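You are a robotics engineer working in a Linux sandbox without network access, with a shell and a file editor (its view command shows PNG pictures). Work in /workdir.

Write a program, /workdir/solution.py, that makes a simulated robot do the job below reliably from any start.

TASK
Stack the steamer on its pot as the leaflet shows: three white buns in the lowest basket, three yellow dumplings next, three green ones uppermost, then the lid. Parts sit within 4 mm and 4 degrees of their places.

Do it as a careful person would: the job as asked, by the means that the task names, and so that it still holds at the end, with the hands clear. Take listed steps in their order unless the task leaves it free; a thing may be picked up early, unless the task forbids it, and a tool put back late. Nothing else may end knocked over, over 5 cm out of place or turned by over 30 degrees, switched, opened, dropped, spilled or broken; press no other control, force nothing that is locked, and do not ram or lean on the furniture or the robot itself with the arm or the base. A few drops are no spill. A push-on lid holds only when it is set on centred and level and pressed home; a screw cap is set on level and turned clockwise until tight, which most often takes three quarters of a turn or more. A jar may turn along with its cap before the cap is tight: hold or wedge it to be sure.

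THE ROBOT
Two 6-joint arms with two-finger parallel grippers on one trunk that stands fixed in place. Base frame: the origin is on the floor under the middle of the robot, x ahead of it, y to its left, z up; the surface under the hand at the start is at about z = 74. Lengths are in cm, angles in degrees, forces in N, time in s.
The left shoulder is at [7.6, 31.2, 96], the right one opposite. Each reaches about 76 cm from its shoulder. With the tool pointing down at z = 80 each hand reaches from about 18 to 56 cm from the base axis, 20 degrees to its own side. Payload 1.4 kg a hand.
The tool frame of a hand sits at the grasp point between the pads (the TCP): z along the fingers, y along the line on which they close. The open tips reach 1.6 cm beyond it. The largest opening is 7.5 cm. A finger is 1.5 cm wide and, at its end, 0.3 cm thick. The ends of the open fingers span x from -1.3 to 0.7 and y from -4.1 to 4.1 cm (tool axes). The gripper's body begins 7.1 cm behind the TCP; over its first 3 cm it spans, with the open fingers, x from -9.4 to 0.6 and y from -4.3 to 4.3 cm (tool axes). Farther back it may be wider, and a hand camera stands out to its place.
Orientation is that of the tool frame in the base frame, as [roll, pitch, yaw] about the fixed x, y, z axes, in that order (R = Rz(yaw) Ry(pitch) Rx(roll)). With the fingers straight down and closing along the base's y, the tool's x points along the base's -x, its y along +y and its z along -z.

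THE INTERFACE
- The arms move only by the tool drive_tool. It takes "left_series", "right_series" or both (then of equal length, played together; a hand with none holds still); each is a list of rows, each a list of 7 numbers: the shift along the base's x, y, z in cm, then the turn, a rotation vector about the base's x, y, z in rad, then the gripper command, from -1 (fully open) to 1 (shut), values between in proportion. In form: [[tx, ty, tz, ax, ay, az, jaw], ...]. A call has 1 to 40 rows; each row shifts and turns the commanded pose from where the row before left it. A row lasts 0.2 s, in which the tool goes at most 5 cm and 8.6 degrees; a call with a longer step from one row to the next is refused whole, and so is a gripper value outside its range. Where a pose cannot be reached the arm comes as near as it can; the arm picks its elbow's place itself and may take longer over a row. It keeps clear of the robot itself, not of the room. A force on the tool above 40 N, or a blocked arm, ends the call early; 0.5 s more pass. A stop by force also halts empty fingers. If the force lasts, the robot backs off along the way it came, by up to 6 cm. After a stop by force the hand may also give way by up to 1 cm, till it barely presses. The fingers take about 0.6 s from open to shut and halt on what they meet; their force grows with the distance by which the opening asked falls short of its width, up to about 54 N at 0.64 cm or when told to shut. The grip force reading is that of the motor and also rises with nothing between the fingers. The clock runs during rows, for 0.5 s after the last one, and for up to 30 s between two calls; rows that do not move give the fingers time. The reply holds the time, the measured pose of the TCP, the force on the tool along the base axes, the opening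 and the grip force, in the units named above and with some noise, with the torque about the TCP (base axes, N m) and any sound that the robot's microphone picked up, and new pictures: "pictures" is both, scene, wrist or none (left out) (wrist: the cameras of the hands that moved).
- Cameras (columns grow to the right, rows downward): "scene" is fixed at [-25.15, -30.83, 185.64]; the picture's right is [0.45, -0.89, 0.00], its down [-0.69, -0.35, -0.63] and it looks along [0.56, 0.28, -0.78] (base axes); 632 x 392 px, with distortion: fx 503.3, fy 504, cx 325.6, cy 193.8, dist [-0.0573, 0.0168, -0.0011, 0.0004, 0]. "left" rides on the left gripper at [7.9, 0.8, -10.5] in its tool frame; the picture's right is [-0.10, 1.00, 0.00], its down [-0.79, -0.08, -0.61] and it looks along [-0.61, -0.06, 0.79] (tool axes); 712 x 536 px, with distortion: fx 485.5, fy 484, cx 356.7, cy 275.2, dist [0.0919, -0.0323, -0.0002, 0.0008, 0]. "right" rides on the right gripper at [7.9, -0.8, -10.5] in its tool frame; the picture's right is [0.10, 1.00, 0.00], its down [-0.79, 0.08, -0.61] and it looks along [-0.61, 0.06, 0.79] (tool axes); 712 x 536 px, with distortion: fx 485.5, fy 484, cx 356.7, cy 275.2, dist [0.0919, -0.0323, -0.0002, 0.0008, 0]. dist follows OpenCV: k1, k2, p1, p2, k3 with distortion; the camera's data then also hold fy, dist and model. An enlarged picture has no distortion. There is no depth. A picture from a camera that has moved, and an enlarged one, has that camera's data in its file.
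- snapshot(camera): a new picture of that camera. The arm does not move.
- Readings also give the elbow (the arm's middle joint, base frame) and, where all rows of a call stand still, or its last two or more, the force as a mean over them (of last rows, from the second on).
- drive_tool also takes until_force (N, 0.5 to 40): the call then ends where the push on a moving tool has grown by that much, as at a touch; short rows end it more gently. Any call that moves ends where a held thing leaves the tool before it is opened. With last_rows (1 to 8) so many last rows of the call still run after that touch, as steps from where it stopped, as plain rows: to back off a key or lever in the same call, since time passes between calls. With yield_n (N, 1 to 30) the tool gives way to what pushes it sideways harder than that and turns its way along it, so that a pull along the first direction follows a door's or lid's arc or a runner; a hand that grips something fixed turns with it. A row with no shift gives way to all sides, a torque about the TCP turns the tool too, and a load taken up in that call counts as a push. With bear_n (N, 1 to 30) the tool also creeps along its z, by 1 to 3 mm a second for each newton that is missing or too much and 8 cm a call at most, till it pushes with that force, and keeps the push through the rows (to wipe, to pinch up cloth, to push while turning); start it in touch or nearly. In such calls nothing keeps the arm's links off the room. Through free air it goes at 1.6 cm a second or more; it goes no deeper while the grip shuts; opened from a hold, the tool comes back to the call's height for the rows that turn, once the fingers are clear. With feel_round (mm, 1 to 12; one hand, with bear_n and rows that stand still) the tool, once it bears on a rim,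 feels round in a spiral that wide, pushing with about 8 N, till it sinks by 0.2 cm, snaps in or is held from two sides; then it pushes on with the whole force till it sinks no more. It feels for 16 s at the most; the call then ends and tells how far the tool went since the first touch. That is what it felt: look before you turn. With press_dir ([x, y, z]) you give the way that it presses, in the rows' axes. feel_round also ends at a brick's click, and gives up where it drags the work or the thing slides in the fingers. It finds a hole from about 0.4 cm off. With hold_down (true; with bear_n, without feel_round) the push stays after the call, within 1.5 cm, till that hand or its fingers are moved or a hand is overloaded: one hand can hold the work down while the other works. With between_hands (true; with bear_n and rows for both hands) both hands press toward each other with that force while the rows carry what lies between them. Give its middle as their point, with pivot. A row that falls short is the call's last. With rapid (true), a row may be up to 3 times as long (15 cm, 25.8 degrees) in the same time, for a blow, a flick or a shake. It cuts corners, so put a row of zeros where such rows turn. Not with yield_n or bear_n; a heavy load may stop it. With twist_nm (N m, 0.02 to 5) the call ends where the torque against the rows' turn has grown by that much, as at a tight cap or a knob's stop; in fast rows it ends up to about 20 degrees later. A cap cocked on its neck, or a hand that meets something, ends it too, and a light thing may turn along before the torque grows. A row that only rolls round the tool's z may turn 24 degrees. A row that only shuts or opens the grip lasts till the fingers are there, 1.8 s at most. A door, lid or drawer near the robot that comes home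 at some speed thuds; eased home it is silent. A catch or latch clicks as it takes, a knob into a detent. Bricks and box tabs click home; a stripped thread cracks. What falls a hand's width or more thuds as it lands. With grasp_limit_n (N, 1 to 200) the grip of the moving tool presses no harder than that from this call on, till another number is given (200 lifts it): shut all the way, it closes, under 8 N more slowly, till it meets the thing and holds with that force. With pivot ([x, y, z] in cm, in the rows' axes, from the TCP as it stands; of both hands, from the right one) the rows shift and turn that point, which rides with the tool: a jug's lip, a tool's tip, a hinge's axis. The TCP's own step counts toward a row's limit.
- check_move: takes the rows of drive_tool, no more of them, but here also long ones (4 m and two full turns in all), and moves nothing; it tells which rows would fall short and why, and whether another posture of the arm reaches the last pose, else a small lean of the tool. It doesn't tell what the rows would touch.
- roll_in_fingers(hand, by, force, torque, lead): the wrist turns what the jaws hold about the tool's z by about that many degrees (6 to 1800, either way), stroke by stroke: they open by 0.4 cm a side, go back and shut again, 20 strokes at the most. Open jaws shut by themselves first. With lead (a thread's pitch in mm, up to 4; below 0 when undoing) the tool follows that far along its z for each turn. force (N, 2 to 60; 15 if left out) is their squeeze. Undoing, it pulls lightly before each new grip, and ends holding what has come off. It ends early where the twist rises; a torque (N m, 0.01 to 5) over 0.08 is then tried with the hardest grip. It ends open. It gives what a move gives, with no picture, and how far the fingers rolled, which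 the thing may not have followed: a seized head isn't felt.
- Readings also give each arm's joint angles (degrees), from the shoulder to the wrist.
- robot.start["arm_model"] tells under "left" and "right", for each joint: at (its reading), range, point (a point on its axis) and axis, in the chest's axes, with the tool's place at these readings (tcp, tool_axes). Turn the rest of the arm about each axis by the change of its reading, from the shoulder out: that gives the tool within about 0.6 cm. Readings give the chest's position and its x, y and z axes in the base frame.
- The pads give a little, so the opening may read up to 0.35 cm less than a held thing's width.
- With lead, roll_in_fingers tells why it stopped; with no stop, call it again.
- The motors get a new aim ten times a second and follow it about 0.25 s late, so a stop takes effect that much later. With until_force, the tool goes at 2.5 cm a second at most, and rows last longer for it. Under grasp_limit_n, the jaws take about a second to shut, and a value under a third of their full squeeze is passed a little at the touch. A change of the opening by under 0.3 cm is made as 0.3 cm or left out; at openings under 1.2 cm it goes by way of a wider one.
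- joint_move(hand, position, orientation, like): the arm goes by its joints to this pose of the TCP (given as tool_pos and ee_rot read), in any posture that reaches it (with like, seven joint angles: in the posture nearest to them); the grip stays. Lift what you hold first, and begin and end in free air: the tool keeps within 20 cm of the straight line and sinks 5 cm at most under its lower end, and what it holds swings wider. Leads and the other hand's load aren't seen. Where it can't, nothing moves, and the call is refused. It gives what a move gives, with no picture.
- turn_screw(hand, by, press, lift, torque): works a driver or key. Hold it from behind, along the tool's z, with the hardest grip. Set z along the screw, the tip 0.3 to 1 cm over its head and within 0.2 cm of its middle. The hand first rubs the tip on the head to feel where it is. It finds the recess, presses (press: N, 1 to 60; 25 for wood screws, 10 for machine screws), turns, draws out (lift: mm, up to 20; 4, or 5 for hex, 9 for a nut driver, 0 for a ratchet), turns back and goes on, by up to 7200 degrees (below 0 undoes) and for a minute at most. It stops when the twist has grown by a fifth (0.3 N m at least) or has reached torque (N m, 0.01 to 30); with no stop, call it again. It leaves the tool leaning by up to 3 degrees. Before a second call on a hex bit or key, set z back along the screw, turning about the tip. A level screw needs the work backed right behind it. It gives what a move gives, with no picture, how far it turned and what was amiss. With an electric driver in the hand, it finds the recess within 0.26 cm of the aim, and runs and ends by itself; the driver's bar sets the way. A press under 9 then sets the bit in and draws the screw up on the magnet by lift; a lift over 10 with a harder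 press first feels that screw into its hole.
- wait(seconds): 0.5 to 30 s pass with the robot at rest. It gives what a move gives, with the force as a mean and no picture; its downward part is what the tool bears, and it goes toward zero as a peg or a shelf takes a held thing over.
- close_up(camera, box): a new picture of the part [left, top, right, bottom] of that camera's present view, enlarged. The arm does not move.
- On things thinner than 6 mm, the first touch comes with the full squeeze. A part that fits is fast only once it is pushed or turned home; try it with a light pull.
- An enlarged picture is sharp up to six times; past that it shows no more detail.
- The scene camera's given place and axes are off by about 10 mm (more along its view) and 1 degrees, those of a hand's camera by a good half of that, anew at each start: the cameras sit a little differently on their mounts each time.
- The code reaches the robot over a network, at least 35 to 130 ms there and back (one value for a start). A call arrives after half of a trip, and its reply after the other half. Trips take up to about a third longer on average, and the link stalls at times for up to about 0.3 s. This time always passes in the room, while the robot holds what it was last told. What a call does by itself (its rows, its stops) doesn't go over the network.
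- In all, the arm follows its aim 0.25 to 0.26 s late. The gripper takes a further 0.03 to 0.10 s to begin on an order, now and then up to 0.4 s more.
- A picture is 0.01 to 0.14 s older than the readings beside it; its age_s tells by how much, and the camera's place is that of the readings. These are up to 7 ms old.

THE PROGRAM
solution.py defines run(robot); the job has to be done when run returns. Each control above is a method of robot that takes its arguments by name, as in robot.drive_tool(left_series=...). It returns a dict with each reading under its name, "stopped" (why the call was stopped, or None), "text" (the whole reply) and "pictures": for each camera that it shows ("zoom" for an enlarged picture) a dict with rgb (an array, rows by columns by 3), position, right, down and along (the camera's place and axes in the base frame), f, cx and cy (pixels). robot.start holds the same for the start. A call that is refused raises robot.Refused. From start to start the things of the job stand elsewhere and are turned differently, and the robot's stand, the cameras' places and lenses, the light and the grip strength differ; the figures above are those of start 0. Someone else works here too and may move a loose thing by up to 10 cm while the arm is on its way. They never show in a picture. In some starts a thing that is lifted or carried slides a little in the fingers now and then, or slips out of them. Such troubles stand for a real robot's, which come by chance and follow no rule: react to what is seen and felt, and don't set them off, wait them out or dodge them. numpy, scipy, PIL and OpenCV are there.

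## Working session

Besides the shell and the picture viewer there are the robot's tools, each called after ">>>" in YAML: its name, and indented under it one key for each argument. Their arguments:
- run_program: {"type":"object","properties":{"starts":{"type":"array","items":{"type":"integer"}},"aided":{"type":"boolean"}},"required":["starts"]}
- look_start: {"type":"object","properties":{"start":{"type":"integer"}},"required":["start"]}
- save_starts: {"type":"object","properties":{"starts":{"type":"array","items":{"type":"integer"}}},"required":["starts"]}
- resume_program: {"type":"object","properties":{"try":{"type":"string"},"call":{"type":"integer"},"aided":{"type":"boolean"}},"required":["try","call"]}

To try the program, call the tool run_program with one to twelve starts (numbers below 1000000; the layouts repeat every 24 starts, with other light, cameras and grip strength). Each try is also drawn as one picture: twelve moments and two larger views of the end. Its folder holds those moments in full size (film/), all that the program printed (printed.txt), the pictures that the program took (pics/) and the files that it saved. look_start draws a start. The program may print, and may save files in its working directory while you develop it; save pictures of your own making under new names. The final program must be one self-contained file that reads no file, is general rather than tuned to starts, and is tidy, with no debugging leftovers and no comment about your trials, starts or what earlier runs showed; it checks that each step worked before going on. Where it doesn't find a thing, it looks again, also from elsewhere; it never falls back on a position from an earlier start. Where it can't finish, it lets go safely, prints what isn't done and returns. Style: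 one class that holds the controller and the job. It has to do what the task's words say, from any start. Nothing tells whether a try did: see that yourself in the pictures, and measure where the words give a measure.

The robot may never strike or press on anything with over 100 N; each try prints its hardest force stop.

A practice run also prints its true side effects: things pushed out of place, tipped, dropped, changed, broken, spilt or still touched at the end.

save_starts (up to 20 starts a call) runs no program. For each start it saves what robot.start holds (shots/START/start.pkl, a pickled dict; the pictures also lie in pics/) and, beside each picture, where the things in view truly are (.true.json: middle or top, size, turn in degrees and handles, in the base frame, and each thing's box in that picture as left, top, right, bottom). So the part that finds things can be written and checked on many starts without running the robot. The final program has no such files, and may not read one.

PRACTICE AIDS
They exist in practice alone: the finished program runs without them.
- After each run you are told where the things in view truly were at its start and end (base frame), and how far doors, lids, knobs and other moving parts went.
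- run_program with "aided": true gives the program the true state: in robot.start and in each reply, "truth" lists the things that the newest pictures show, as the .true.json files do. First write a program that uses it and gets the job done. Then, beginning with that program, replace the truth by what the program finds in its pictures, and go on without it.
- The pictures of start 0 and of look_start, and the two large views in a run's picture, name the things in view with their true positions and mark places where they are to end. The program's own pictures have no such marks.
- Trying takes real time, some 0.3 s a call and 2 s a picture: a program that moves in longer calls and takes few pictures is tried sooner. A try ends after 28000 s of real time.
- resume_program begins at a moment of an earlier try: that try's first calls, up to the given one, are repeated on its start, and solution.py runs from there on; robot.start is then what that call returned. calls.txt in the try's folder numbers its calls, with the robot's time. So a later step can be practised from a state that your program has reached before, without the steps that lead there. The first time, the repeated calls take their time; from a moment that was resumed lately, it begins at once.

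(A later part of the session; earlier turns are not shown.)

```bash
cd /workdir/dev; timeout 200 python ana.py 036; cat wid2.py; echo; grep -v "^   " ../runs/036_start60/dev.log | cut -c1-200 | head -120
```

```text
52   B0.14 b(+0.12,-0.02)  b(-0.04,-0.13)  b(-0.07,+0.14)  B0.10 s(+0.12,-0.02)  s(+0.26,+0.07)  s(-0.07,+0.14)  B0.10 g(-0.08,+0.08)  g(+0.06,+0.17)  g(+0.03,+0.04) 
53   B0.14 b(+0.12,-0.02)  b(+0.06,-0.03)  b(+0.03,-0.06)  B0.10 s(+0.12,-0.02)  s(+0.06,+0.07)  s(+0.13,-0.06)  B0.00 g(+0.02,-0.02)  g(-0.14,+0.17)  g(+0.03,+0.04) 
54   B0.10 b(+0.02,+0.08)  b(-0.24,-0.13)  b(-0.07,-0.06)  B0.00 s(+0.02,-0.02)  s(-0.04,-0.03)  s(+0.03,+0.04)  B0.00 g(+0.12,-0.02)  g(-0.04,+0.07)  g(-0.17,+0.04) 
55   B0.10 b(-0.18,-0.02)  b(-0.04,+0.07)  b(-0.27,+0.04)  B0.10 s(+0.12,+0.18)  s(-0.04,+0.17)  s(-0.17,+0.24)  B0.14 g(+0.12,-0.02)  g(+0.06,+0.07)  g(-0.17,+0.24)!
56   B0.00 b(+0.02,-0.02)  b(-0.04,-0.23)  b(-0.17,-0.06)  B0.10 s(+0.02,-0.02)  s(+0.16,-0.13)  s(+0.03,+0.14)  B0.10 g(+0.02,+0.18)  g(+0.06,-0.03)  g(-0.07,+0.04) 
57   B0.22 b(+0.02,+0.28)  b(-0.04,+0.17)  b(+0.23,-0.06)  B0.14 s(+0.12,+0.08)  s(-0.04,+0.17)  s(+0.13,+0.04)  B0.00 g(+0.02,-0.02)  g(+0.16,+0.17)  g(-0.07,-0.06) 
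58   B0.10 b(+0.02,-0.02)  b(-0.04,-0.13)  b(+0.03,+0.04)  B0.10 s(+0.12,-0.12)  s(+0.06,-0.13)  s(-0.07,+0.04)  B0.10 g(+0.02,+0.08)  g(-0.14,-0.03)  g(-0.07,-0.06) 
59   B0.14 b(+0.22,+0.18)  b(-0.24,-0.03)  b(-0.07,-0.06)  B0.14 s(+0.02,+0.08)  s(-0.14,+0.17)  s(-0.07,+0.04)  B0.10 g(-0.08,+0.18)  g(-0.04,+0.17)  g(-0.07,+0.04) 
60   B0.22 b(+0.22,+0.18)  b(-0.24,+0.27)! b(+0.13,+0.14)  B0.10 s(-0.08,+0.08)  s(-0.14,-0.03)  s(-0.07,+0.24)  B0.22 g(+0.02,+0.08)  g(+0.16,+0.07)  g(-0.07,+0.14) 
61   B0.10 b(+0.02,+0.18)  b(-0.04,+0.17)  b(+0.03,+0.04)  B0.14 s(-0.08,-0.02)  s(+0.16,+0.17)  s(+0.13,+0.04)  B0.10 g(+0.12,+0.08)  g(+0.06,+0.17)  g(-0.27,+0.04) 
62   B0.10 b(+0.02,+0.08)  b(-0.14,+0.17)  b(-0.07,+0.14)  B0.10 s(+0.02,-0.12)  s(+0.06,+0.17)  s(+0.03,+0.14)  B0.14 g(+0.02,-0.02)  g(+0.06,-0.03)  g(+0.03,-0.16) 
63   B0.00 b(+0.12,-0.12)  b(-0.04,+0.07)  b(+0.03,+0.14)  B0.00 s(+0.02,-0.22)  s(+0.06,-0.03)  s(+0.03,+0.04)  B0.10 g(+0.02,-0.02)  g(+0.06,-0.13)  g(+0.03,-0.06) 
from ana import *
rows=[]
for d in sorted(sum((glob.glob(f'/workdir/runs/{b}_*') for b in sys.argv[1].split(',')),[])):
    run=d.split('/')[-1]
    try: start,EV=load(run)
    except Exception: continue
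    F={e[1]:e for e in EV if e[0]=='feel'}
    ups=[e for e in EV if e[0]=='op' and e[2]=='take_up']; ends=[e[1] for e in EV if e[0]=='op' and e[2] in('hand_over','lose')]
    for e in ups:
        tid=e[3][0][1]; kind,_,hand=e[4][tid]
        if kind not in sys.argv[2].split(','): continue
        g=e[3][1][1]['grip']
        end=min([n for n in ends if n>e[1]],default=max(F))
        w=np.array([F[n][3][hand][:2] for n in range(e[1],end+1) if n in F])
        jumps=[(i+1,w[i,0],w[i,1],w[i+1,0],w[i+1,1]) for i in range(len(w)-1) if abs(w[i+1,0]-w[i,0])>0.12]
        rows.append((abs(np.degrees(np.arcsin(g[2,1]))),np.degrees(np.arccos(-g[2,2])),run[:3]+' '+run[9:],w[0,0],w[:,1].mean(),jumps[:2]))
for r in sorted(rows,key=lambda r:(round(r[0]),r[3])): print('inc %.0f tilt %.0f %s w%.2f f%.1f'%r[:5],*['| %d: %.2f/%.1f>%.2f/%.1f'%j for j in r[5]])

discover basket [80.05 16.3  74.  ] 0.84 | 0.86 0/-22 g0.0 [0.95 0.93 0.95 0.91 0.8  0.93 0.97]
discover basket [74.1  39.05 74.  ] 0.8 | 0.81 0/70 g0.0 [0.96 0.96 0.91]
discover basket [ 47.15 -14.5   74.  ] 0.79 | 0.88 0/119 g0.0 [0.91 0.93 0.99 0.96 0.94 0.92 0.95]
discover lid [28.25 -7.5  74.  ] 0.71 | 0.74 0/104 g0.0 [0.93 0.92]
discover pot [62.55  4.05 74.  ] 0.77 | 0.88 0/84 g0.0 [0.96 0.94 0.9  0.82 0.91 0.96 0.93 0.92 0.92 0.96]
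discover green [47.5  20.15 75.2 ] 0.77 | 0.86 0/-95 g0.0 [0.8  1.   1.   0.95 1.  ]
discover green [53.45 25.75 75.2 ] 0.76 | 0.86 0/-138 g0.0 [1.   0.88 0.97 0.95 0.93]
discover green [42.6  7.2 75.2] 0.75 | 0.84 0/-121 g0.0 [0.9  0.97 1.   0.88 0.88 0.85]
discover shumai [48.55 12.8  75.2 ] 0.82 | 0.87 0/146 g0.0 [0.88 0.93 0.93 0.95 0.95 0.95 0.95 0.97]
discover shumai [35.6   8.95 75.2 ] 0.81 | 0.81 0/-136 g0.0 [0.88 0.9  0.8  0.93 0.76 0.97 0.85]
discover shumai [59.05 31.35 75.2 ] 0.79 | 0.76 0/59 g0.0 [0.91 0.8  0.95 0.93 1.  ]
discover bun [54.5 18.4 75.2] 0.82 | 0.82 0/15 g0.0 [0.82 0.93 0.86 0.93 0.85 0.95]
discover bun [41.55 14.55 75.2 ] 0.82 | 0.83 0/97 g0.0 [1.   0.88 0.88 0.82 0.85 0.97]
discover bun [60.45 24.   75.2 ] 0.8 | 0.83 0/9 g0.0 [0.8  0.95 0.9  0.97 0.93]
handles 44.1
plan basket [73.6 38.5 74. ] left 2.07 4.0 tilt 44.0 incline 0.0 lean 0.0 heads 36.0 45.0
closed basket 0.6 [-0.11 -0.03  0.12 -0.72  1.15 -0.17]
seated? [  0.18  -0.12   0.19  -0.07  -1.19 -40.71] -0.4
seated? [ -0.1    0.1    0.08  -0.03  -0.18 -40.22] 0.1
reviewed basket [0.09 0.06 0.43 0.31] [2]
plan bun [60.6 24.2 75.2] left 1.54 6.9 tilt 54.0 incline 0.0 lean 0.0 heads -6.0 -28.0
closed bun 3.9 [-0.04  0.08 -0.14  0.66  1.86 -0.12]
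plan bun [54.6 18.5 75.2] right 1.42 6.9 tilt 48.0 incline 0.0 lean 0.0 heads 54.0 38.0
closed bun 4.05 [-0.03  0.07  0.43 -0.21  0.64 -0.08]
plan bun [41.4 14.5 75.2] left 0.71 6.9 tilt 27.0 incline -7.0 lean 0.0 heads 30.0 -16.0
closed bun 4.22 [-0.02 -0.02 -0.    0.06  0.38  0.03]
reviewed bun [0.26 0.05 0.09 0.  ] [3, 3, 2]
reviewed bun [0.27 0.06 0.09 0.  ] [3, 3, 2]
reviewed bun [0.44 0.03 0.05 0.  ] [3, 3, 2]
plan bun [58.6  3.5 80.4] left -0.06 5.3 tilt 27.0 incline -7.0 lean 0.0 heads -16.0 -16.0
closed bun 4.15 [ 0.01 -0.02  0.08  0.26  0.54  0.14]
reviewed bun [0.26 0.07 0.07 0.  ] [2, 3, 3]
reviewed bun [0.29 0.07 0.12 0.  ] [2, 3, 3]
reviewed bun [0.39 0.02 0.07 0.  ] [2, 3, 3]
plan bun [58.6  3.5 80.4] left 0.04 6.0 tilt 27.0 incline -7.0 lean 0.0 heads -16.0 -16.0
closed bun 4.15 [ 0.06 -0.03  0.07 -0.   -0.12  0.14]
reviewed bun [0.29 0.07 0.02 0.  ] [2, 2, 3]
reviewed bun [0.31 0.08 0.19 0.  ] [2, 2, 3]
reviewed bun [0.19 0.01 0.02 0.  ] [2, 2, 3]
plan bun [63.2  7.8 80.4] right 1.0 6.9 tilt 51.0 incline 0.0 lean 0.0 heads 62.0 38.0
closed bun 3.5 [ 0.03 -0.07  0.18 -0.83  1.89  0.2 ]
reviewed bun [0.31 0.08 0.02 0.  ] [2, 2, 2]
reviewed bun [0.36 0.02 0.07 0.  ] [2, 2, 2]
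reviewed bun [0.22 0.02 0.07 0.  ] [2, 2, 2]
plan bun [64.9  1.8 80.4] left 1.53 6.9 tilt 54.0 incline 0.0 lean 0.0 heads -46.0 -46.0
closed bun 4.05 [ 0.16 -0.09  0.1  -0.21  0.94 -0.71]
plan bun [63.2  7.8 80.4] right 1.03 5.3 tilt 51.0 incline 0.0 lean 0.0 heads 43.0 38.0
closed bun 3.75 [-0.03 -0.04 -0.21 -0.4   1.   -0.21]
EVENT 417 stopped in row 5 (right hand): the arm was blocked; the commanded pose is now the measured one []
SHORT 417 stopped in row 5 (right hand): the arm was blocked; the commanded pose is now the measured one []
the right hand was stopped
seek bun [42.6 11.4 77.2] 0.74 [42.6 11.4 75.2]
discover bun [42.6 11.4 75.2] 0.79 | 0.85 0/123 g0.0 | 0.78 5/131 g-0.1 | 0.64 154/11 g-1.0 | 0.59 160/153 g-0.9 | 0.57 139/-4 g-1.0 [1.   0.97 0.89 0.97]
plan bun [42.5 11.3 75.2] right 1.37 6.9 tilt 48.0 incline 0.0 lean 0.0 heads 108.0 38.0
closed bun 3.3 [ 0.02 -0.08 -0.06  0.96  1.72  0.33]
reviewed bun [0.21 0.03 0.01 0.  ] [3, 2, 3]
reviewed bun [0.37 0.03 0.04 0.  ] [3, 2, 3]
reviewed bun [0.21 0.03 0.07 0.  ] [3, 2, 3]
plan basket [79.7 16.4 74. ] left 1.33 4.0 tilt 60.0 incline 0.0 lean 16.0 heads 21.0 25.0
closed basket 0.68 [ 0.37 -0.06  0.72  0.42 -0.88 -0.52]
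seated? [ -0.12   0.03   0.17  -0.2   -0.66 -49.58] 0.1
reviewed basket [0.31 0.02 0.31 0.3 ] [2]
plan basket [62.2  4.2 84.2] left 2.12 4.0 tilt 36.0 incline 0.0 lean 0.0 heads 13.0 13.0
closed basket 0.6 [ 0.   -0.07 -0.1   0.06  0.39 -0.08]
seated? [  0.04   0.03   0.28   0.15  -0.6  -53.46] 0.3
reviewed basket [0.15 0.08 0.26 0.44] [2]
plan shumai [59.1 31.6 75.2] left 1.91 6.0 tilt 48.0 incline 0.0 lean 0.0 heads 66.0 -16.0
closed shumai 3.08 [-0.02  0.17  0.04 -0.58  1.2   0.22]
plan shumai [48.7 12.8 75.2] left 1.67 6.0 tilt 51.0 incline 0.0 lean 0.0 heads -84.0 26.0
closed shumai 3.15 [-0.1   0.02 -0.04  0.32  1.3  -0.11]
plan shumai [35.6  8.9 75.1] left 1.31 6.0 tilt 33.0 incline -4.0 lean 0.0 heads 12.0 -4.0
closed shumai 2.9 [ 0.01 -0.03  0.02  0.42  0.53 -0.11]
reviewed shumai [0.31 0.02 0.17 0.  ] [2, 2, 2]
reviewed shumai [0.29 0.02 0.16 0.  ] [2, 2, 2]
reviewed shumai [0.18 0.01 0.21 0.  ] [2, 2, 2]
plan shumai [64.8  1.6 85.4] left 1.8 6.0 tilt 48.0 incline 0.0 lean 0.0 heads -40.0 -10.0
closed shumai 2.95 [-0.11  0.07  0.07  0.06  0.67  0.03]
reviewed shumai [0.28 0.02 0.22 0.  ] [2, 2, 2]
reviewed shumai [0.29 0.02 0.24 0.  ] [2, 2, 2]
reviewed shumai [0.18 0.03 0.36 0.  ] [2, 2, 2]
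plan basket [ 47.7 -13.9  74. ] right 2.0 4.0 tilt 48.0 incline 0.0 lean 0.0 heads 48.0 2.0
closed basket 0.62 [-0.03 -0.04 -0.09 -0.12  1.24  0.18]
seated? [  0.2    0.16   0.02   0.01   0.14 -85.32] 0.1
seated? [  0.12  -0.02   0.21   0.16  -0.11 -85.55] -0.2
reviewed basket [0.11 0.05 0.35 0.3 ] [2]
plan green [53.2 25.8 75.2] left 1.48 6.3 tilt 54.0 incline 0.0 lean 0.0 heads 24.0 -16.0
closed green 3.45 [-0.07  0.03  0.02  0.82  1.15  0.01]
plan green [47.3 20.1 75.2] right 1.34 6.3 tilt 54.0 incline 0.0 lean 0.0 heads 96.0 44.0
closed green 3.45 [-0.11 -0.14 -0.02 -0.93 -0.75 -0.5 ]
plan green [42.8  7.2 75.2] left -0.23 5.4 tilt 33.0 incline -9.0 lean 0.0 heads -90.0 -22.0
closed green 3.3 [ 0.1   0.07 -0.02 -0.42  1.14  0.25]
reviewed green [0.1  0.06 0.22 0.  ] [2, 2, 2]
reviewed green [0.15 0.03 0.04 0.  ] [2, 2, 2]
reviewed green [0.24 0.01 0.09 0.  ] [2, 2, 2]
plan lid [28.3 -7.9 74.1] right 2.52 5.0 tilt 57.0 incline 0.0 lean 0.0 heads 90.0 44.0
closed lid 2.25 [-0.02  0.02 -0.01  0.16  0.58  0.4 ]
seated? [  0.33   0.07   0.55   0.44  -0.24 -89.81] 0
seated? [  0.24   0.09   0.4    0.18   0.05 -90.  ] 0
seated? [  0.27   0.08   0.7    0.82  -0.13 -90.18] 0
seated? [ -0.11  -0.08   0.49   0.39  -0.03 -90.14] 0
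reviewed lid [0.19 0.01 0.14 0.  ] [2]
The steamer is stacked.
END 994 1911.6
```

```bash
cd /workdir/dev; grep -n "closed" ../runs/036_start63/dev.log; cat feel.py; cat brief.py
```

```text
25:closed basket 0.65 [-0.05 -0.16 -0.08  0.01  0.82 -0.12]
56:closed bun 4.03 [ 0.07  0.04  0.1  -0.02  0.38 -0.09]
79:closed bun 4.06 [ 0.03  0.22  0.   -0.38 -0.56 -0.42]
101:closed bun 4.18 [0.09 0.05 0.22 0.09 0.36 0.19]
132:closed basket 0.58 [-0.07  0.   -0.01 -0.16  1.36 -0.45]
163:closed shumai 3.1 [ 0.02  0.06 -0.01 -1.56  0.18 -0.26]
184:closed shumai 3.02 [ 0.14 -0.16  0.06  0.31  0.44 -0.16]
206:closed shumai 3.12 [-0.05 -0.09 -0.09  0.68  0.69 -0.2 ]
237:closed shumai 2.93 [-0.15 -0.18 -0.35 -0.06  0.6  -0.13]
268:closed basket 0.62 [ 0.09 -0.02 -0.17  1.51  0.5   1.2 ]
299:closed green 2.71 [-0.18  0.1  -0.12  0.69  1.37  0.28]
322:closed green 3.5 [-0.04  0.04  0.07 -0.2   0.67  0.31]
344:closed green 3.55 [ 0.05 -0.08 -0.09  1.6   0.46  0.32]
378:closed lid 2.3 [ 0.03  0.05 -0.03  1.72  0.44  1.23]
from ana import *
run,lo,hi=sys.argv[1],int(sys.argv[2]),int(sys.argv[3])
start,EV=load(run)
for e in EV:
    if e[0]=='feel' and lo<=e[1]<=hi: print(e[1],e[2],e[3]['left'],e[3]['right'])
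import sys,re
run=sys.argv[1]; lo=int(sys.argv[2]) if len(sys.argv)>2 else 0; hi=int(sys.argv[3]) if len(sys.argv)>3 else 10**9
mode=sys.argv[4] if len(sys.argv)>4 else 'b'
n=0
for l in open(f'/workdir/runs/{run}/dev.log'):
    m=re.match(r'\s+(look|settleH?) (\d+)',l)
    if m: n=int(m.group(2))
    if not lo<=n<=hi: continue
    l=re.sub(r' +',' ',l.rstrip()).replace('[ ','[').replace(' ]',']')
    if mode=='b':
        if re.match(r' (look|route|viewpoint|setting)|discover',l): continue
        if l.startswith(' settle') and 'True' in l: continue
        print(n,l[:170])
    elif mode=='m':
        if re.match(r' (route|viewpoint)|discover',l): continue
        if l.startswith(' look'):
            p=l.split(' | '); l=' | '.join([p[0]]+[x for x in p[1:] if '*' in x and not x.startswith('sl') or 'MISS' in x])
        print(l[:220])
    else: print(l[:330])
```

```bash
cd /workdir/dev; ls -t | head -100 | tr '\n' ' '; echo; for f in g*.py; do echo "=== $f"; head -c 1500 $f; done | head -220
```

```text
t.png sl2.py t29_b.txt t29_base.txt t29.py t28.py t27.py gauge.py p6.py t26.py p5.py p4.py t25.py p3.py cases t24.py g6.py t23.py p2.py t22.py t21.py t20.py p1.py t2.png col2.pkl col2.py drops.py gr9.py g5.py gr8.py wid2.py tr.py wid.py feel.py t17.py q2.py q1.py pin.py gr7.py gr6.py gr5.py g4.py t16.py t8.py ed.py bask.py r9.py r8.py st.py rel.py r7.py r6.py r5.py r2.py rep.py r4.py r3.py r1.py split.py gr4.py g3.py slips.py gr3.py g2.py gr2.py gr.py g1.py grip.py ana.py replay.py t15.py q.py g0.py brief.py t14.py t13.py t12.py t11.py t10.py t9.py x2.py x1.py t7.py t6.py t5.py t4.py t3.py t2.py t1.py off.py e7.py e6.py e5.py cal5.py cal4.py cal3.py cal2.py cal.py e4.py e3.py 
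=== g0.py
import numpy as np
def mk(robot):
    out=[]
    def go(w,n=1,**k):
        jaw=max(1-2*w/7.5,-1)
        r=robot.drive_tool(left_series=[[0,0,0,0,0,0,jaw]]*n,**k)
        print('%.2f'%w,n,list(k.values()),'t%.1f'%r['clock'],r['left_gripper_width'],r['left_grip_force'],r['stopped'] or '',end=' | ')
        return r
    return go
=== g1.py
import numpy as np
def run(robot):
    def go(w,n=1,d=(0,0,0),**k):
        jaw=max(1-2*w/7.5,-1)
        r=robot.drive_tool(left_series=[[*d,0,0,0,jaw]]*n,**k)
        t=r['clock']-go.t; go.t=r['clock']
        print('%.2f>%.2f/%.1f(%.1f)%s'%(w,r['left_gripper_width'],r['left_grip_force'],t,'!' if r['stopped'] else ''),end=' ')
        return r
    go.t=robot.start['clock']
    go(5.1,1,grasp_limit_n=200); print()
    for i in range(24):
        go(4.1,1); go(4.1,1); go(5.1,1)
        if i%2: print()
=== g2.py

def EXPERIMENT(S):
    R = S.robot; out = []; air = []
    group = int(R.start['left_tool_pos'][0] * 100 + R.start['right_tool_pos'][1] * 100) % 2
    for i in range(20):
        for w, z in ((4.15, 0.02), (4.15, -0.02), (3.2, 0.02), (3.2, -0.02)):
            row = [[0, 0, z, 0, 0, 0, 1 - 2 * w / 7.5]]
            r = R.drive_tool(left_series=row, right_series=row)
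            air.append((w, r['clock'], [(r[h + '_gripper_width'], r[h + '_grip_force']) for h in HANDS]))
    pickle.dump(air, open('air.pkl', 'wb'))
    for h in HANDS: S.open(h, 7.5)
    S.lay_out(); S.survey()
    for strategy, thing in zip(('DEF', 'GHI')[group], sorted(S.of_kind('shumai'), key=lambda t: -S.place(t)[1])):
        best = None
        for hand in HANDS:
            grips = body_grip('shumai', np.arange(0, 360, 6.0), 45, 0)
            m = S.rate(hand, S.pose(thing) @ grips, 5.5, LIFT, thing)
            if best is None or m.max() > best[0]: best = m.max(), hand, grips[m.argmax()]
        _, hand, grip = best
        goal = lambda h: S.over(hand, S.pose(thing) @ grip, h)
        S.open(hand, 5.5); S.travel(hand, S.reach(hand, goal(LIFT))); S.look(hand); S.settle(hand, goal(LIFT), ROUGH, tries=3)
        S.slide(hand, goal(0.9)); S.look(hand); S.settle(hand, goal(0), GRASPING, hovering=True); S.settle(hand, goal(0), GRASPING)
        def go(w, rows=((0, 0, 0),), **k):
            r = R.drive_tool(**{hand + '_series': [[*d, 0, 0, 0, max(1 - 2 * w / 7.5, -1)] for d in rows]}, **k)
            go.r ==== g3.py

def EXPERIMENT(S):
    R = S.robot; out = []
    group = int(R.start['left_tool_pos'][0] * 100 + R.start['right_tool_pos'][1] * 100) % 4
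    S.lay_out(); S.survey()
    S.has_lost_load = lambda hand: False
    for i, thing in enumerate(sorted(S.of_kind('shumai'), key=lambda t: -S.place(t)[1])):
        strategy = 'abcd'[(group + i) % 4]
        limit, opening = dict(a=(4, 6.0), b=(1, 4.15), c=(3, 6.0), d=(2, 4.15))[strategy]
        best = None
        for hand in HANDS:
            grips = body_grip('shumai', np.arange(0, 360, 6.0), 36, -10)
            m = S.rate(hand, S.pose(thing) @ grips, 6, LIFT, thing)
            if best is None or m.max() > best[0]: best = m.max(), hand, grips[m.argmax()]
        _, hand, grip = best
        def true():
            c = [t for t in R.last['truth'] if 'shumai' in t['name']]
            return min(c, key=lambda t: norm(np.array(t['centre'][:2]) - S.place(thing)[:2]))
        shift = np.zeros(3)
        goal = lambda h: S.over(hand, frame(shift) @ S.pose(thing) @ grip, h)
        def note(tag):
            t = true(); r = R.last
            c.append((tag, r[hand + '_gripper_width'], r[hand + '_grip_force'], S.tool(hand)[2, 3] - t['centre'][2], t['tilt'], r['clock'], R.n))
        S.open(hand, 6); S.travel(hand, S.reach(hand, goal(LIFT))); S.look(hand); S.settle(hand, goal(LIFT), ROUGH, tries=3)
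        S.slide(hand, goal(0.9)); S.look(hand); first = np.array(true()['centre'])
        for k in range(14):
            c = []; out.append((s=== g4.py

def EXPERIMENT(S):
    R = S.robot; out = []
    group = int(R.start['left_tool_pos'][0] * 100 + R.start['right_tool_pos'][1] * 100) % 6
    S.lay_out(); S.survey()
    for i, thing in enumerate(sorted(S.of_kind('green'), key=lambda t: -S.place(t)[1])):
        best = None
        for hand in HANDS:
            grips = body_grip('green', np.arange(0, 360, 6.0), 45, 0)
            m = S.rate(hand, S.pose(thing) @ grips, 6.3, LIFT, thing)
            if best is None or m.max() > best[0]: best = m.max(), hand, grips[m.argmax()]
        _, hand, grip = best
        goal = lambda h: S.over(hand, S.pose(thing) @ grip, h)
        S.open(hand, 6.3); S.travel(hand, S.reach(hand, goal(LIFT))); S.look(hand); S.settle(hand, goal(LIFT), ROUGH, tries=3)
        S.slide(hand, goal(0.9)); S.look(hand); S.settle(hand, goal(0), GRASPING, hovering=True); S.settle(hand, goal(0), GRASPING)
        def go(w, n=1, **k):
            r = R.drive_tool(**{hand + '_series': [[0, 0, 0, 0, 0, 0, max(1 - 2 * w / 7.5, -1)]] * n}, **k)
            go.r = r
            return (r[hand + '_gripper_width'], r[hand + '_grip_force'], bool(r['stopped']), r['clock'])
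        for k in range(36):
            strategy = 'ABCD'[(k + i) % 4]
            start, limit, rows = dict(A=(4.5, 2, 14), B=(6.2, 2, 18), C=(6.2, 3, 18), D=(5.3, 1, 18))[strategy]
            c = [go(start + S.random.uniform(-.2, .2), 3)]
            c += [go(0, rows, grasp_limit_n=limit), go(0, 1)]
            out.append((strategy, c, i))
         === g5.py

def EXPERIMENT(S):
    R = S.robot; out = []
    group = int(R.start['left_tool_pos'][0] * 100 + R.start['right_tool_pos'][1] * 100) % 4
    S.lay_out(); S.survey()
    S.has_lost_load = lambda hand: False
    for i, thing in enumerate(sorted(S.of_kind('shumai'), key=lambda t: -S.place(t)[1])):
        strategy = 'abcd'[(group + i) % 4]
        limit, roll = dict(a=(5, -10), b=(4, -10), c=(4, 0), d=(4, -10))[strategy]
        best = None
        for hand in HANDS:
            grips = body_grip('shumai', np.arange(0, 360, 6.0), 36, roll)
            m = S.rate(hand, S.pose(thing) @ grips, 6, LIFT, thing)
            if best is None or m.max() > best[0]: best = m.max(), hand, grips[m.argmax()]
        _, hand, grip = best
        def true():
            c = [t for t in R.last['truth'] if 'shumai' in t['name']]
            return min(c, key=lambda t: norm(np.array(t['centre'][:2]) - S.place(thing)[:2]))
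        shift = np.zeros(3)
        goal = lambda h: S.over(hand, frame(shift) @ S.pose(thing) @ grip, h)
        def note(tag):
            t = true(); r = R.last
            c.append((tag, r[hand + '_gripper_width'], r[hand + '_grip_force'], S.tool(hand)[2, 3] - t['centre'][2], t['tilt'], r['clock'], R.n))
        S.open(hand, 6); S.travel(hand, S.reach(hand, goal(LIFT))); S.look(hand); S.settle(hand, goal(LIFT), ROUGH, tries=3)
        S.slide(hand, goal(0.9)); S.look(hand); first = np.array(true()['centre'])
        print('strategy', strategy, first)
        for k in range(1=== g6.py

def EXPERIMENT(S):
    R = S.robot
    seed = int(abs(R.start['left_tool_pos'][0] * 100 + R.start['right_tool_pos'][1] * 100)); rng = np.random.default_rng(seed)
    steps = S.lay_out(); S.survey(); S.complete(steps[0])
    def true(kind, place):
        c = [t for t in R.last['truth'] if KIND.get(t['name']) == kind]
        t = min(c, key=lambda t: norm(np.array(t['centre'][:2]) - place[:2] - S.gauge[:2]))
        return np.r_[np.array(t['centre']) - S.gauge, t['tilt']].round(1)
    for trial in range(5):
        kind = LAYERS[(seed + trial) % 3]
        thing = min(S.of_kind(kind), key=lambda t: norm(S.place(t) - (40, 10, 75)))
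        print('=== TRIAL', trial, kind, R.n)
        try:
            grips = body_grip(kind, np.arange(0, 360, 6.0), np.array([54, 48, 42])[:, None], 0).reshape(-1, 4, 4)
            ms = [S.rate(h, S.pose(thing) @ grips, 6, LIFT, thing) for h in HANDS]
            k = int(ms[1].max() > ms[0].max() + .3); hand = HANDS[k]
            S.pick(thing, Record(hand=hand, opening=6, grip=grips[np.argmax(np.minimum(ms[k], .7) - .001 * np.arange(len(grips)))], tipping=np.eye(4), end=None))
            for _ in range(200):
                place = S.place(S.base.thing) + (rng.uniform(-22, -4), rng.uniform(-12, 16), 0); place[2] = 76
                if apply(inv(S.board), [place])[0, 1] * np.sign(apply(inv(S.board), [S.place(S.base.thing)])[0, 1]) < 0: continue
                if any(norm((S.place(t) - place)[:2]) < SHAPES[t.kind].radius + 2.8 for t in S.things=== gauge.py
from ana import *
H={'pot':3,'basket':2.9,'lid':2.95,'bun':1.7,'shumai':1.6,'green':1.6}
def fit(places,truth):
    P=[];Q=[];K=[]
    for k,p,h in places.values():
        if h: continue
        c=[np.array(t[1:4]) for t in truth if t[0]==k and abs(t[3]-p[2]-H[k])<1.5]
        if not c: continue
        q=min(c,key=lambda q:norm(q[:2]-p[:2]))
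        if norm(q[:2]-p[:2])<6: P.append(complex(*p[:2]));Q.append(complex(*q[:2]));K.append(k)
    P=np.array(P);Q=np.array(Q)
    if len(P)<4: return None
    a=((P-P.mean())*np.conj(Q-Q.mean())).sum()/(abs(Q-Q.mean())**2).sum()
    r=abs(P-P.mean()-a/abs(a)*(Q-Q.mean()))
    return np.degrees(np.angle(a)),abs(a),r.max(),np.sqrt((r**2).mean()),K[r.argmax()],len(P)
for b in sys.argv[1].split(','):
  for d in sorted(glob.glob(f'/workdir/runs/{b}_*')):
    run=d.split('/')[-1]; start,EV=load(run); seen={}; out=[]
    hd=[l for l in open(d+'/dev.log') if l.startswith('handles')]
    allt=[]
    for e in EV:
        if e[0]=='truth':
            for t in e[3]:
                allt=[u for u in allt if not(u[0]==t[0] and norm(np.array(u[1:4])-t[1:4])<2)]+[t]
        if e[0]=='op' and e[2] in('take_stock','seat') and e[4]:
            f=fit(e[4],allt)
            if f: out.append('%.1f/%.3f/%.2f%s'%(f[0],f[1],f[2],f[4][:2]))
    print(run,hd and hd[0].strip(),*out[:4])
=== gr.py
import pickle,sys,glob
for d in sorted(glob.glob(f'/workdir/runs/{sys.argv[1]}_*')):
    out=pickle.load(open(d+'/grips.pkl','rb')); print(d)
    for s in sorted({o[0] for o in out}):
        print(' ',s,' '.join('/'.join('%.2f%s'%(x[0],'!'*x[2]) for x in c[1:])+'(%.0f)'%c[-1][1] for k,c in out if k==s))
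=== gr2.py
import pickle,sys,glob
for d in sorted(glob.glob(f'/workdir/runs/{sys.argv[1]}')):
    out=pickle.load(open(d+'/grips.pkl','rb')); print(d); t=0
    for k,c in out:
        s=''
        for x in c: s+=' %.2f/%4.1f%s(%.1f)'%(x[0],x[1],'!' if x[2] else ' ',x[3]-t); t=x[3]
        if k in sys.argv[2]: print(k,s)
=== gr3.py
import pickle,sys,glob,numpy as np
R={}
for d in sorted(glob.glob(f'/workdir/runs/{sys.argv[1]}_*')):
    out=pickle.load(open(d+'/grips.pkl','rb'))
    for s in sorted({o[0] for o in out}):
        C=[c for k,c in out if k==s]
        R.setdefault(s,[]).append(d[-3:].lstrip('rt').ljust(3)+' '.join('%d:%d%s'%(round(c[-1][0]*100)%100 if c[-1][0]>=3 else round(c[-1][0]*100)-300,round(c[-1][1]),'!'*any(x[2] for x in c)) for c in C))
for s in sorted(R):
    for l in R[s]: print(s,l)
=== gr4.py
import pickle,sys,glob,numpy as np
R={}
for d in sorted(glob.glob(f'/workdir/runs/{sys.argv[1]}_*')):
    out=pickle.load(open(d+'/grips.pkl','rb'))
    for s,i in sorted({o[:2] for o in out}):
        l=''
        for c in [c for k,j,c in out if (k,j)==(s,i) and c]:
            cl=[x for x in c if x[0]=='close']; up=[x for x in c if x[0]=='up']
            if not cl: l+=' ?'; continue
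            l+=' %d:%d'%(round(cl[-1][1]*100),round(cl[-1][2]))
            if up:
                sl=up[0][3]-cl[-1][3]
                if abs(up[0][1]-cl[-1][1])>.1: l+='>%d'%round(up[0][1]*100)
                if abs(sl)>.35: l+='[S%.1f]'%sl
            else: l+='[OUT]'
```

```bash
cd /workdir/dev; python feel.py 036_start63 425 470 | cut -c1-150 | head -5; sed -n 290,305p ../runs/036_start63/dev.log | cut -c1-250; ls ../runs | tr '\n' ' '
```

```text
426 834.7 (7.49, 0.1, -6.8, 0.0, -3.5) (7.49, 0.1, -4.8, -1.0, -3.6)
427 835.8 (7.49, 0.0, -6.5, 0.6, -3.2) (7.49, 0.1, -4.9, -2.0, -2.6)
430 841.9 (7.49, 0.0, -5.7, 0.7, -3.1) (7.49, 0.0, 5.8, 0.7, 0.8)
431 843.4 (6.29, 0.0, -1.2, 1.1, -0.9) (7.49, 0.1, 4.2, 1.1, 1.8)
433 851.4 (6.29, 0.0, 0.9, 0.5, 4.2) (7.49, 0.1, 3.0, 0.4, -0.2)
plan green [55.3 25.8 75.2] left 1.47 6.3 tilt 54.0 incline 0.0 lean 0.0 heads 24.0 -34.0
   viewpoint r merit -2.0 heading 43 slant 22.0 span 29 roll 90.0
   route r -9 0 0 ends [6.2 7.6] least 5.8
   route l 0 0 0 ends [9.1 2.2] least 2.2
   look 435 l t852 1 | gr 0.97/1 e[ 0.06  0.01 -0.08] tl0/0
   settle 436 True 1 [-0.13  0.4  -0.07  0.57  0.42  0.23] -> [ 0.04  0.04  0.09  0.32 -0.16 -0.23]
   look 439 l t858 1 | gr 0.97/2 e[ 0.06  0.01 -0.08] tl0/0
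   settleH 440 True 1 [ 0.42 -0.11  0.   -0.26 -0.26 -0.17] -> [0.07 0.03 0.   0.53 0.62 0.27]
   settle 441 True 1 [-0.3   0.12 -0.96  0.79  1.77  0.27] -> [-0.15  0.09 -0.13  0.68  1.32  0.28]
closed green 2.71 [-0.18  0.1  -0.12  0.69  1.37  0.28]
   look 444 l t868 1 | gr* 0.77/3 e[ 0.07 -0.05 -0.02] tl0/0
   setting merit 0.99 [  0.   0.   0.   0.   0. -81.] held [   1.49    0.04    1.59   26.52 -122.89  -12.06]
   route l 0 0 0 ends [2.3 1.4] least 1.4
   look 449 l t879 2 | ba 0.94/13 e[ 0.07  0.13 -0.01] tl0/0 | gr* 0.77/0 e[-0.05 -0.06  0.14] tl6/6
   look 451 r t881 2 | ba 0.99/1 e[ 0.09  0.12 -0.01] tl0/0 | gr* 0.75/2 e[-0.1   0.    0.15] tl7/6 | sl 0.2 sh0.84 n4782 est 0.3
   setting merit 1.06 [  0.   0.   0.   0.   0. -81.] held [   1.48    0.05    1.55   26.29 -124.1   -12.78]
003_start9 004_start9 005_start14 005_start3 005_start9 006_start9 007_start9 008_start14 008_start3 009_start3 010_start0 011_start0 012_start0 012_start5 013_start0 013_start1 013_start10 013_start2 013_start4 013_start6 013_start7 013_start8 014_start0 015_start0 016_start0 017_start0 018_start0 019_start0 020_start0 020_start10 020_start11 020_start12 020_start13 020_start15 020_start16 020_start17 020_start18 020_start19 020_start6 020_start8 021_start0 022_start0 023_start0 024_start0 024_start11 024_start17 024_start8 025_start0 025_start1 025_start10 025_start12 025_start2 025_start3 025_start4 025_start5 025_start6 025_start7 025_start8 025_start9 026_start0 027_start0 028_start0 028_start1 028_start10 028_start15 028_start16 028_start19 028_start2 028_start3 028_start5 028_start6 028_start7 028_start8 029_start1 029_start14 029_start2 029_start20 029_start21 029_start22 029_start23 029_start3 029_start4 029_start5 029_start7 029_start9 030_start0 030_start14 030_start2 030_start22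 031_start26 031_start29 031_start30 031_start31 031_start32 031_start33 031_start34 031_start35 031_start36 031_start37 031_start38 031_start46 032_start10 032_start15 032_start19 032_start2 032_start6 032_start8 033_start25 033_start27 033_start28 033_start31 033_start32 033_start34 033_start36 033_start39 033_start40 033_start41 033_start42 033_start43 034_start1 034_start2 034_start3 035_start25 035_start27 035_start36 035_start39 035_start43 035_start44 035_start45 035_start47 035_start48 035_start49 035_start50 035_start51 036_start52 036_start53 036_start54 036_start55 036_start56 036_start57 036_start58 036_start59 036_start60 036_start61 036_start62 036_start63 
```

```bash
cd /workdir/dev; tail -n +22 g2.py; echo ======; tail -n +18 g4.py; echo =====; cat grip.py | head -60; for f in gr5 gr6 gr7 gr8 gr9; do echo "== $f"; cat $f.py; done; ls ../runs/*/grips.pkl
```

```text
        S.slide(hand, goal(0.9)); S.look(hand); S.settle(hand, goal(0), GRASPING, hovering=True); S.settle(hand, goal(0), GRASPING)
        def go(w, rows=((0, 0, 0),), **k):
            r = R.drive_tool(**{hand + '_series': [[*d, 0, 0, 0, max(1 - 2 * w / 7.5, -1)] for d in rows]}, **k)
            go.r = r
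            return (r[hand + '_gripper_width'], r[hand + '_grip_force'], bool(r['stopped']), r['clock'])
        up, down = [(0, 0, 0.02)], [(0, 0, -0.02)]
        for i in range(36):
            c = [go(4.15, grasp_limit_n=200)]
            if strategy == 'D': c += [go(3.4, up), go(3.4, down)]
            if strategy == 'E': c += [go(0, grasp_limit_n=1), go(0, up + down)]
            if strategy == 'F': c += [go(3.75), go(0, grasp_limit_n=1), go(0, up + down)]
            if strategy == 'G': c += [go(3.7, up), go(3.35, down), go(3.35, up + down)]
            if strategy == 'H': c += [go(3.4, grasp_limit_n=1), go(3.4, up + down)]
            if strategy == 'I': c += [go(0, up + down, grasp_limit_n=1), go(0, up + down)]
            out.append((strategy, c))
            if min(x[0] for x in c) < 2.7: break
        go(5.5, grasp_limit_n=200); S.take_in(go.r); S.realign(hand, go.r)
        S.arms[hand].retreat = LIFT; S.withdraw(hand)
        pickle.dump(out, open('grips.pkl', 'wb'))
======
            go.r = r
            return (r[hand + '_gripper_width'], r[hand + '_grip_force'], bool(r['stopped']), r['clock'])
        for k in range(36):
            strategy = 'ABCD'[(k + i) % 4]
            start, limit, rows = dict(A=(4.5, 2, 14), B=(6.2, 2, 18), C=(6.2, 3, 18), D=(5.3, 1, 18))[strategy]
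            c = [go(start + S.random.uniform(-.2, .2), 3)]
            c += [go(0, rows, grasp_limit_n=limit), go(0, 1)]
            out.append((strategy, c, i))
            if min(x[0] for x in c) < 2.7: break
        go(6.3, 3); S.take_in(go.r); S.realign(hand, go.r)
        S.arms[hand].jaw = 1 - 2 * 6.3 / 7.5
        S.arms[hand].retreat = LIFT; S.withdraw(hand)
        pickle.dump(out, open('grips.pkl', 'wb'))
=====
from ana import *
import re
for d in sorted(glob.glob(f'/workdir/runs/{sys.argv[1]}_*')):
    run=d.split('/')[-1]; start,EV=load(run); F={e[1]:e for e in EV if e[0]=='feel'}
    n=0
    for l in open(d+'/dev.log'):
        m=re.match(r'\s+settle (\d+)',l)
        if m: n=int(m.group(1))
        m=re.match(r'plan \w+ \[.*?\] (\w+) \S+ \S+ tilt (\S+) incline (\S+)',l)
        if m: h=m.group(1); pl=m.group(2,3)
        if l.startswith('closed '+sys.argv[2]):
            s=''
            for k in range(n+1,n+6):
                if k in F: s+=' %.2f/%.1f(%.1f)'%(*F[k][3][h][:2],F[k][2]-F[max(j for j in F if j<k)][2])
            print(run[9:],n,pl,s,re.sub(' +',' ',l[l.index('['):].strip())[:22])
== gr5
import pickle,sys,glob,numpy as np
R={}
for d in sorted(glob.glob(f'/workdir/runs/{sys.argv[1]}_*')):
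    out=pickle.load(open(d+'/grips.pkl','rb'))
    for i in range(3):
        C=[(s,c) for s,c,j in out if j==i]
        print(d.split('start')[1].ljust(2),i,' '.join('%s%d:%d%s%s'%(s,round(c[-1][0]*100),round(c[-1][1]),'!'*any(x[2] for x in c),'~'*(abs(c[-1][0]-c[-2][0])>.05)) for s,c in C))
        for s,c in C: R.setdefault(s,[]).append(c[-1][1])
for s in sorted(R): print(s,len(R[s]),np.percentile(R[s],[0,5,25,50,75,95,100]).round(1))
== gr6
from ana import *
run=sys.argv[1]; start,EV=load(run); T={e[1]:e[3] for e in EV if e[0]=='truth'}; F={e[1]:e for e in EV if e[0]=='feel'}
lo,hi=int(sys.argv[2]),int(sys.argv[3]); last=None
for n in range(lo,hi):
    if n in F:
        g=[t for t in T.get(n,[]) if t[0] in('green','dumpling board')]
        s=' | '.join('%s %.1f %.1f %.1f y%.0f t%.0f'%(t[0][:2],*t[1:]) for t in g)
        f=F[n][3]
        print(n,'%.1f'%F[n][2],' '.join('%s %.2f/%4.1f [%.0f %.0f %.0f]'%(h[0],*f[h]) for h in f if f[h][0]<7.3), s if s!=last else ''); last=s
== gr7
import pickle,sys,glob,numpy as np
for S in 'ABCD':
  print(S)
  for d in sorted(glob.glob(f'/workdir/runs/{sys.argv[1]}_*')):
    out=pickle.load(open(d+'/grips.pkl','rb')); l=''
    for i in range(3):
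        for s,c,j in out:
            if j==i:
                if s==S: l+=' %d>%d:%.1f%s'%(c[0][0]*100,c[1][0]*100,c[1][3]-c[0][3],'*'*(c[-1][0]<3.12))
                if c[-1][0]<3.12: break
    print(' ',l)
== gr8
import pickle,sys,glob,numpy as np
L={}
for d in sorted(glob.glob(f'/workdir/runs/{sys.argv[1]}_*')):
    try: out=pickle.load(open(d+'/grips.pkl','rb'))
    except Exception: continue
    for i in range(3):
        l=''
        for s,j,c in out:
            if j==i and c:
                S=s
                ws=[x[1] for x in c]
                l+=' '+'>'.join('%d'%round(100*w-200) for k,w in enumerate(ws) if k==0 or abs(w-ws[k-1])>0.08)
        if l: L.setdefault(S,[]).append(d.split('start')[1]+':'+l)
for s in sorted(L):
    print(s); [print('  ',l) for l in L[s]]
== gr9
import pickle,sys,glob,numpy as np
for d in sorted(glob.glob(f'/workdir/runs/032_*')):
    out=pickle.load(open(d+'/grips.pkl','rb'))
    for S in sys.argv[1]:
        l=[]
        for s,j,c in out:
            if s==S and len(c)>2:
                up=[x for x in c if x[0]=='up']
                if up: l.append('%d/%.1f>%.1f dz%.1f t%d'%(c[0][1]*100,c[0][2],up[0][2],up[0][3]-c[0][3],up[0][4]))
        if l: print(S,d[-2:],' | '.join(l[:9]))
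../runs/024_start0/grips.pkl
../runs/024_start11/grips.pkl
../runs/024_start17/grips.pkl
../runs/024_start8/grips.pkl
../runs/025_start0/grips.pkl
../runs/025_start1/grips.pkl
../runs/025_start10/grips.pkl
../runs/025_start12/grips.pkl
../runs/025_start2/grips.pkl
../runs/025_start3/grips.pkl
../runs/025_start4/grips.pkl
../runs/025_start5/grips.pkl
../runs/025_start6/grips.pkl
../runs/025_start7/grips.pkl
../runs/025_start8/grips.pkl
../runs/025_start9/grips.pkl
../runs/028_start0/grips.pkl
../runs/028_start1/grips.pkl
../runs/028_start10/grips.pkl
../runs/028_start15/grips.pkl
../runs/028_start16/grips.pkl
../runs/028_start19/grips.pkl
../runs/028_start2/grips.pkl
../runs/028_start3/grips.pkl
../runs/028_start5/grips.pkl
../runs/028_start6/grips.pkl
../runs/028_start7/grips.pkl
../runs/028_start8/grips.pkl
../runs/030_start0/grips.pkl
../runs/030_start14/grips.pkl
../runs/030_start2/grips.pkl
../runs/030_start22/grips.pkl
../runs/032_start10/grips.pkl
../runs/032_start15/grips.pkl
../runs/032_start19/grips.pkl
../runs/032_start2/grips.pkl
../runs/032_start6/grips.pkl
../runs/032_start8/grips.pkl
```

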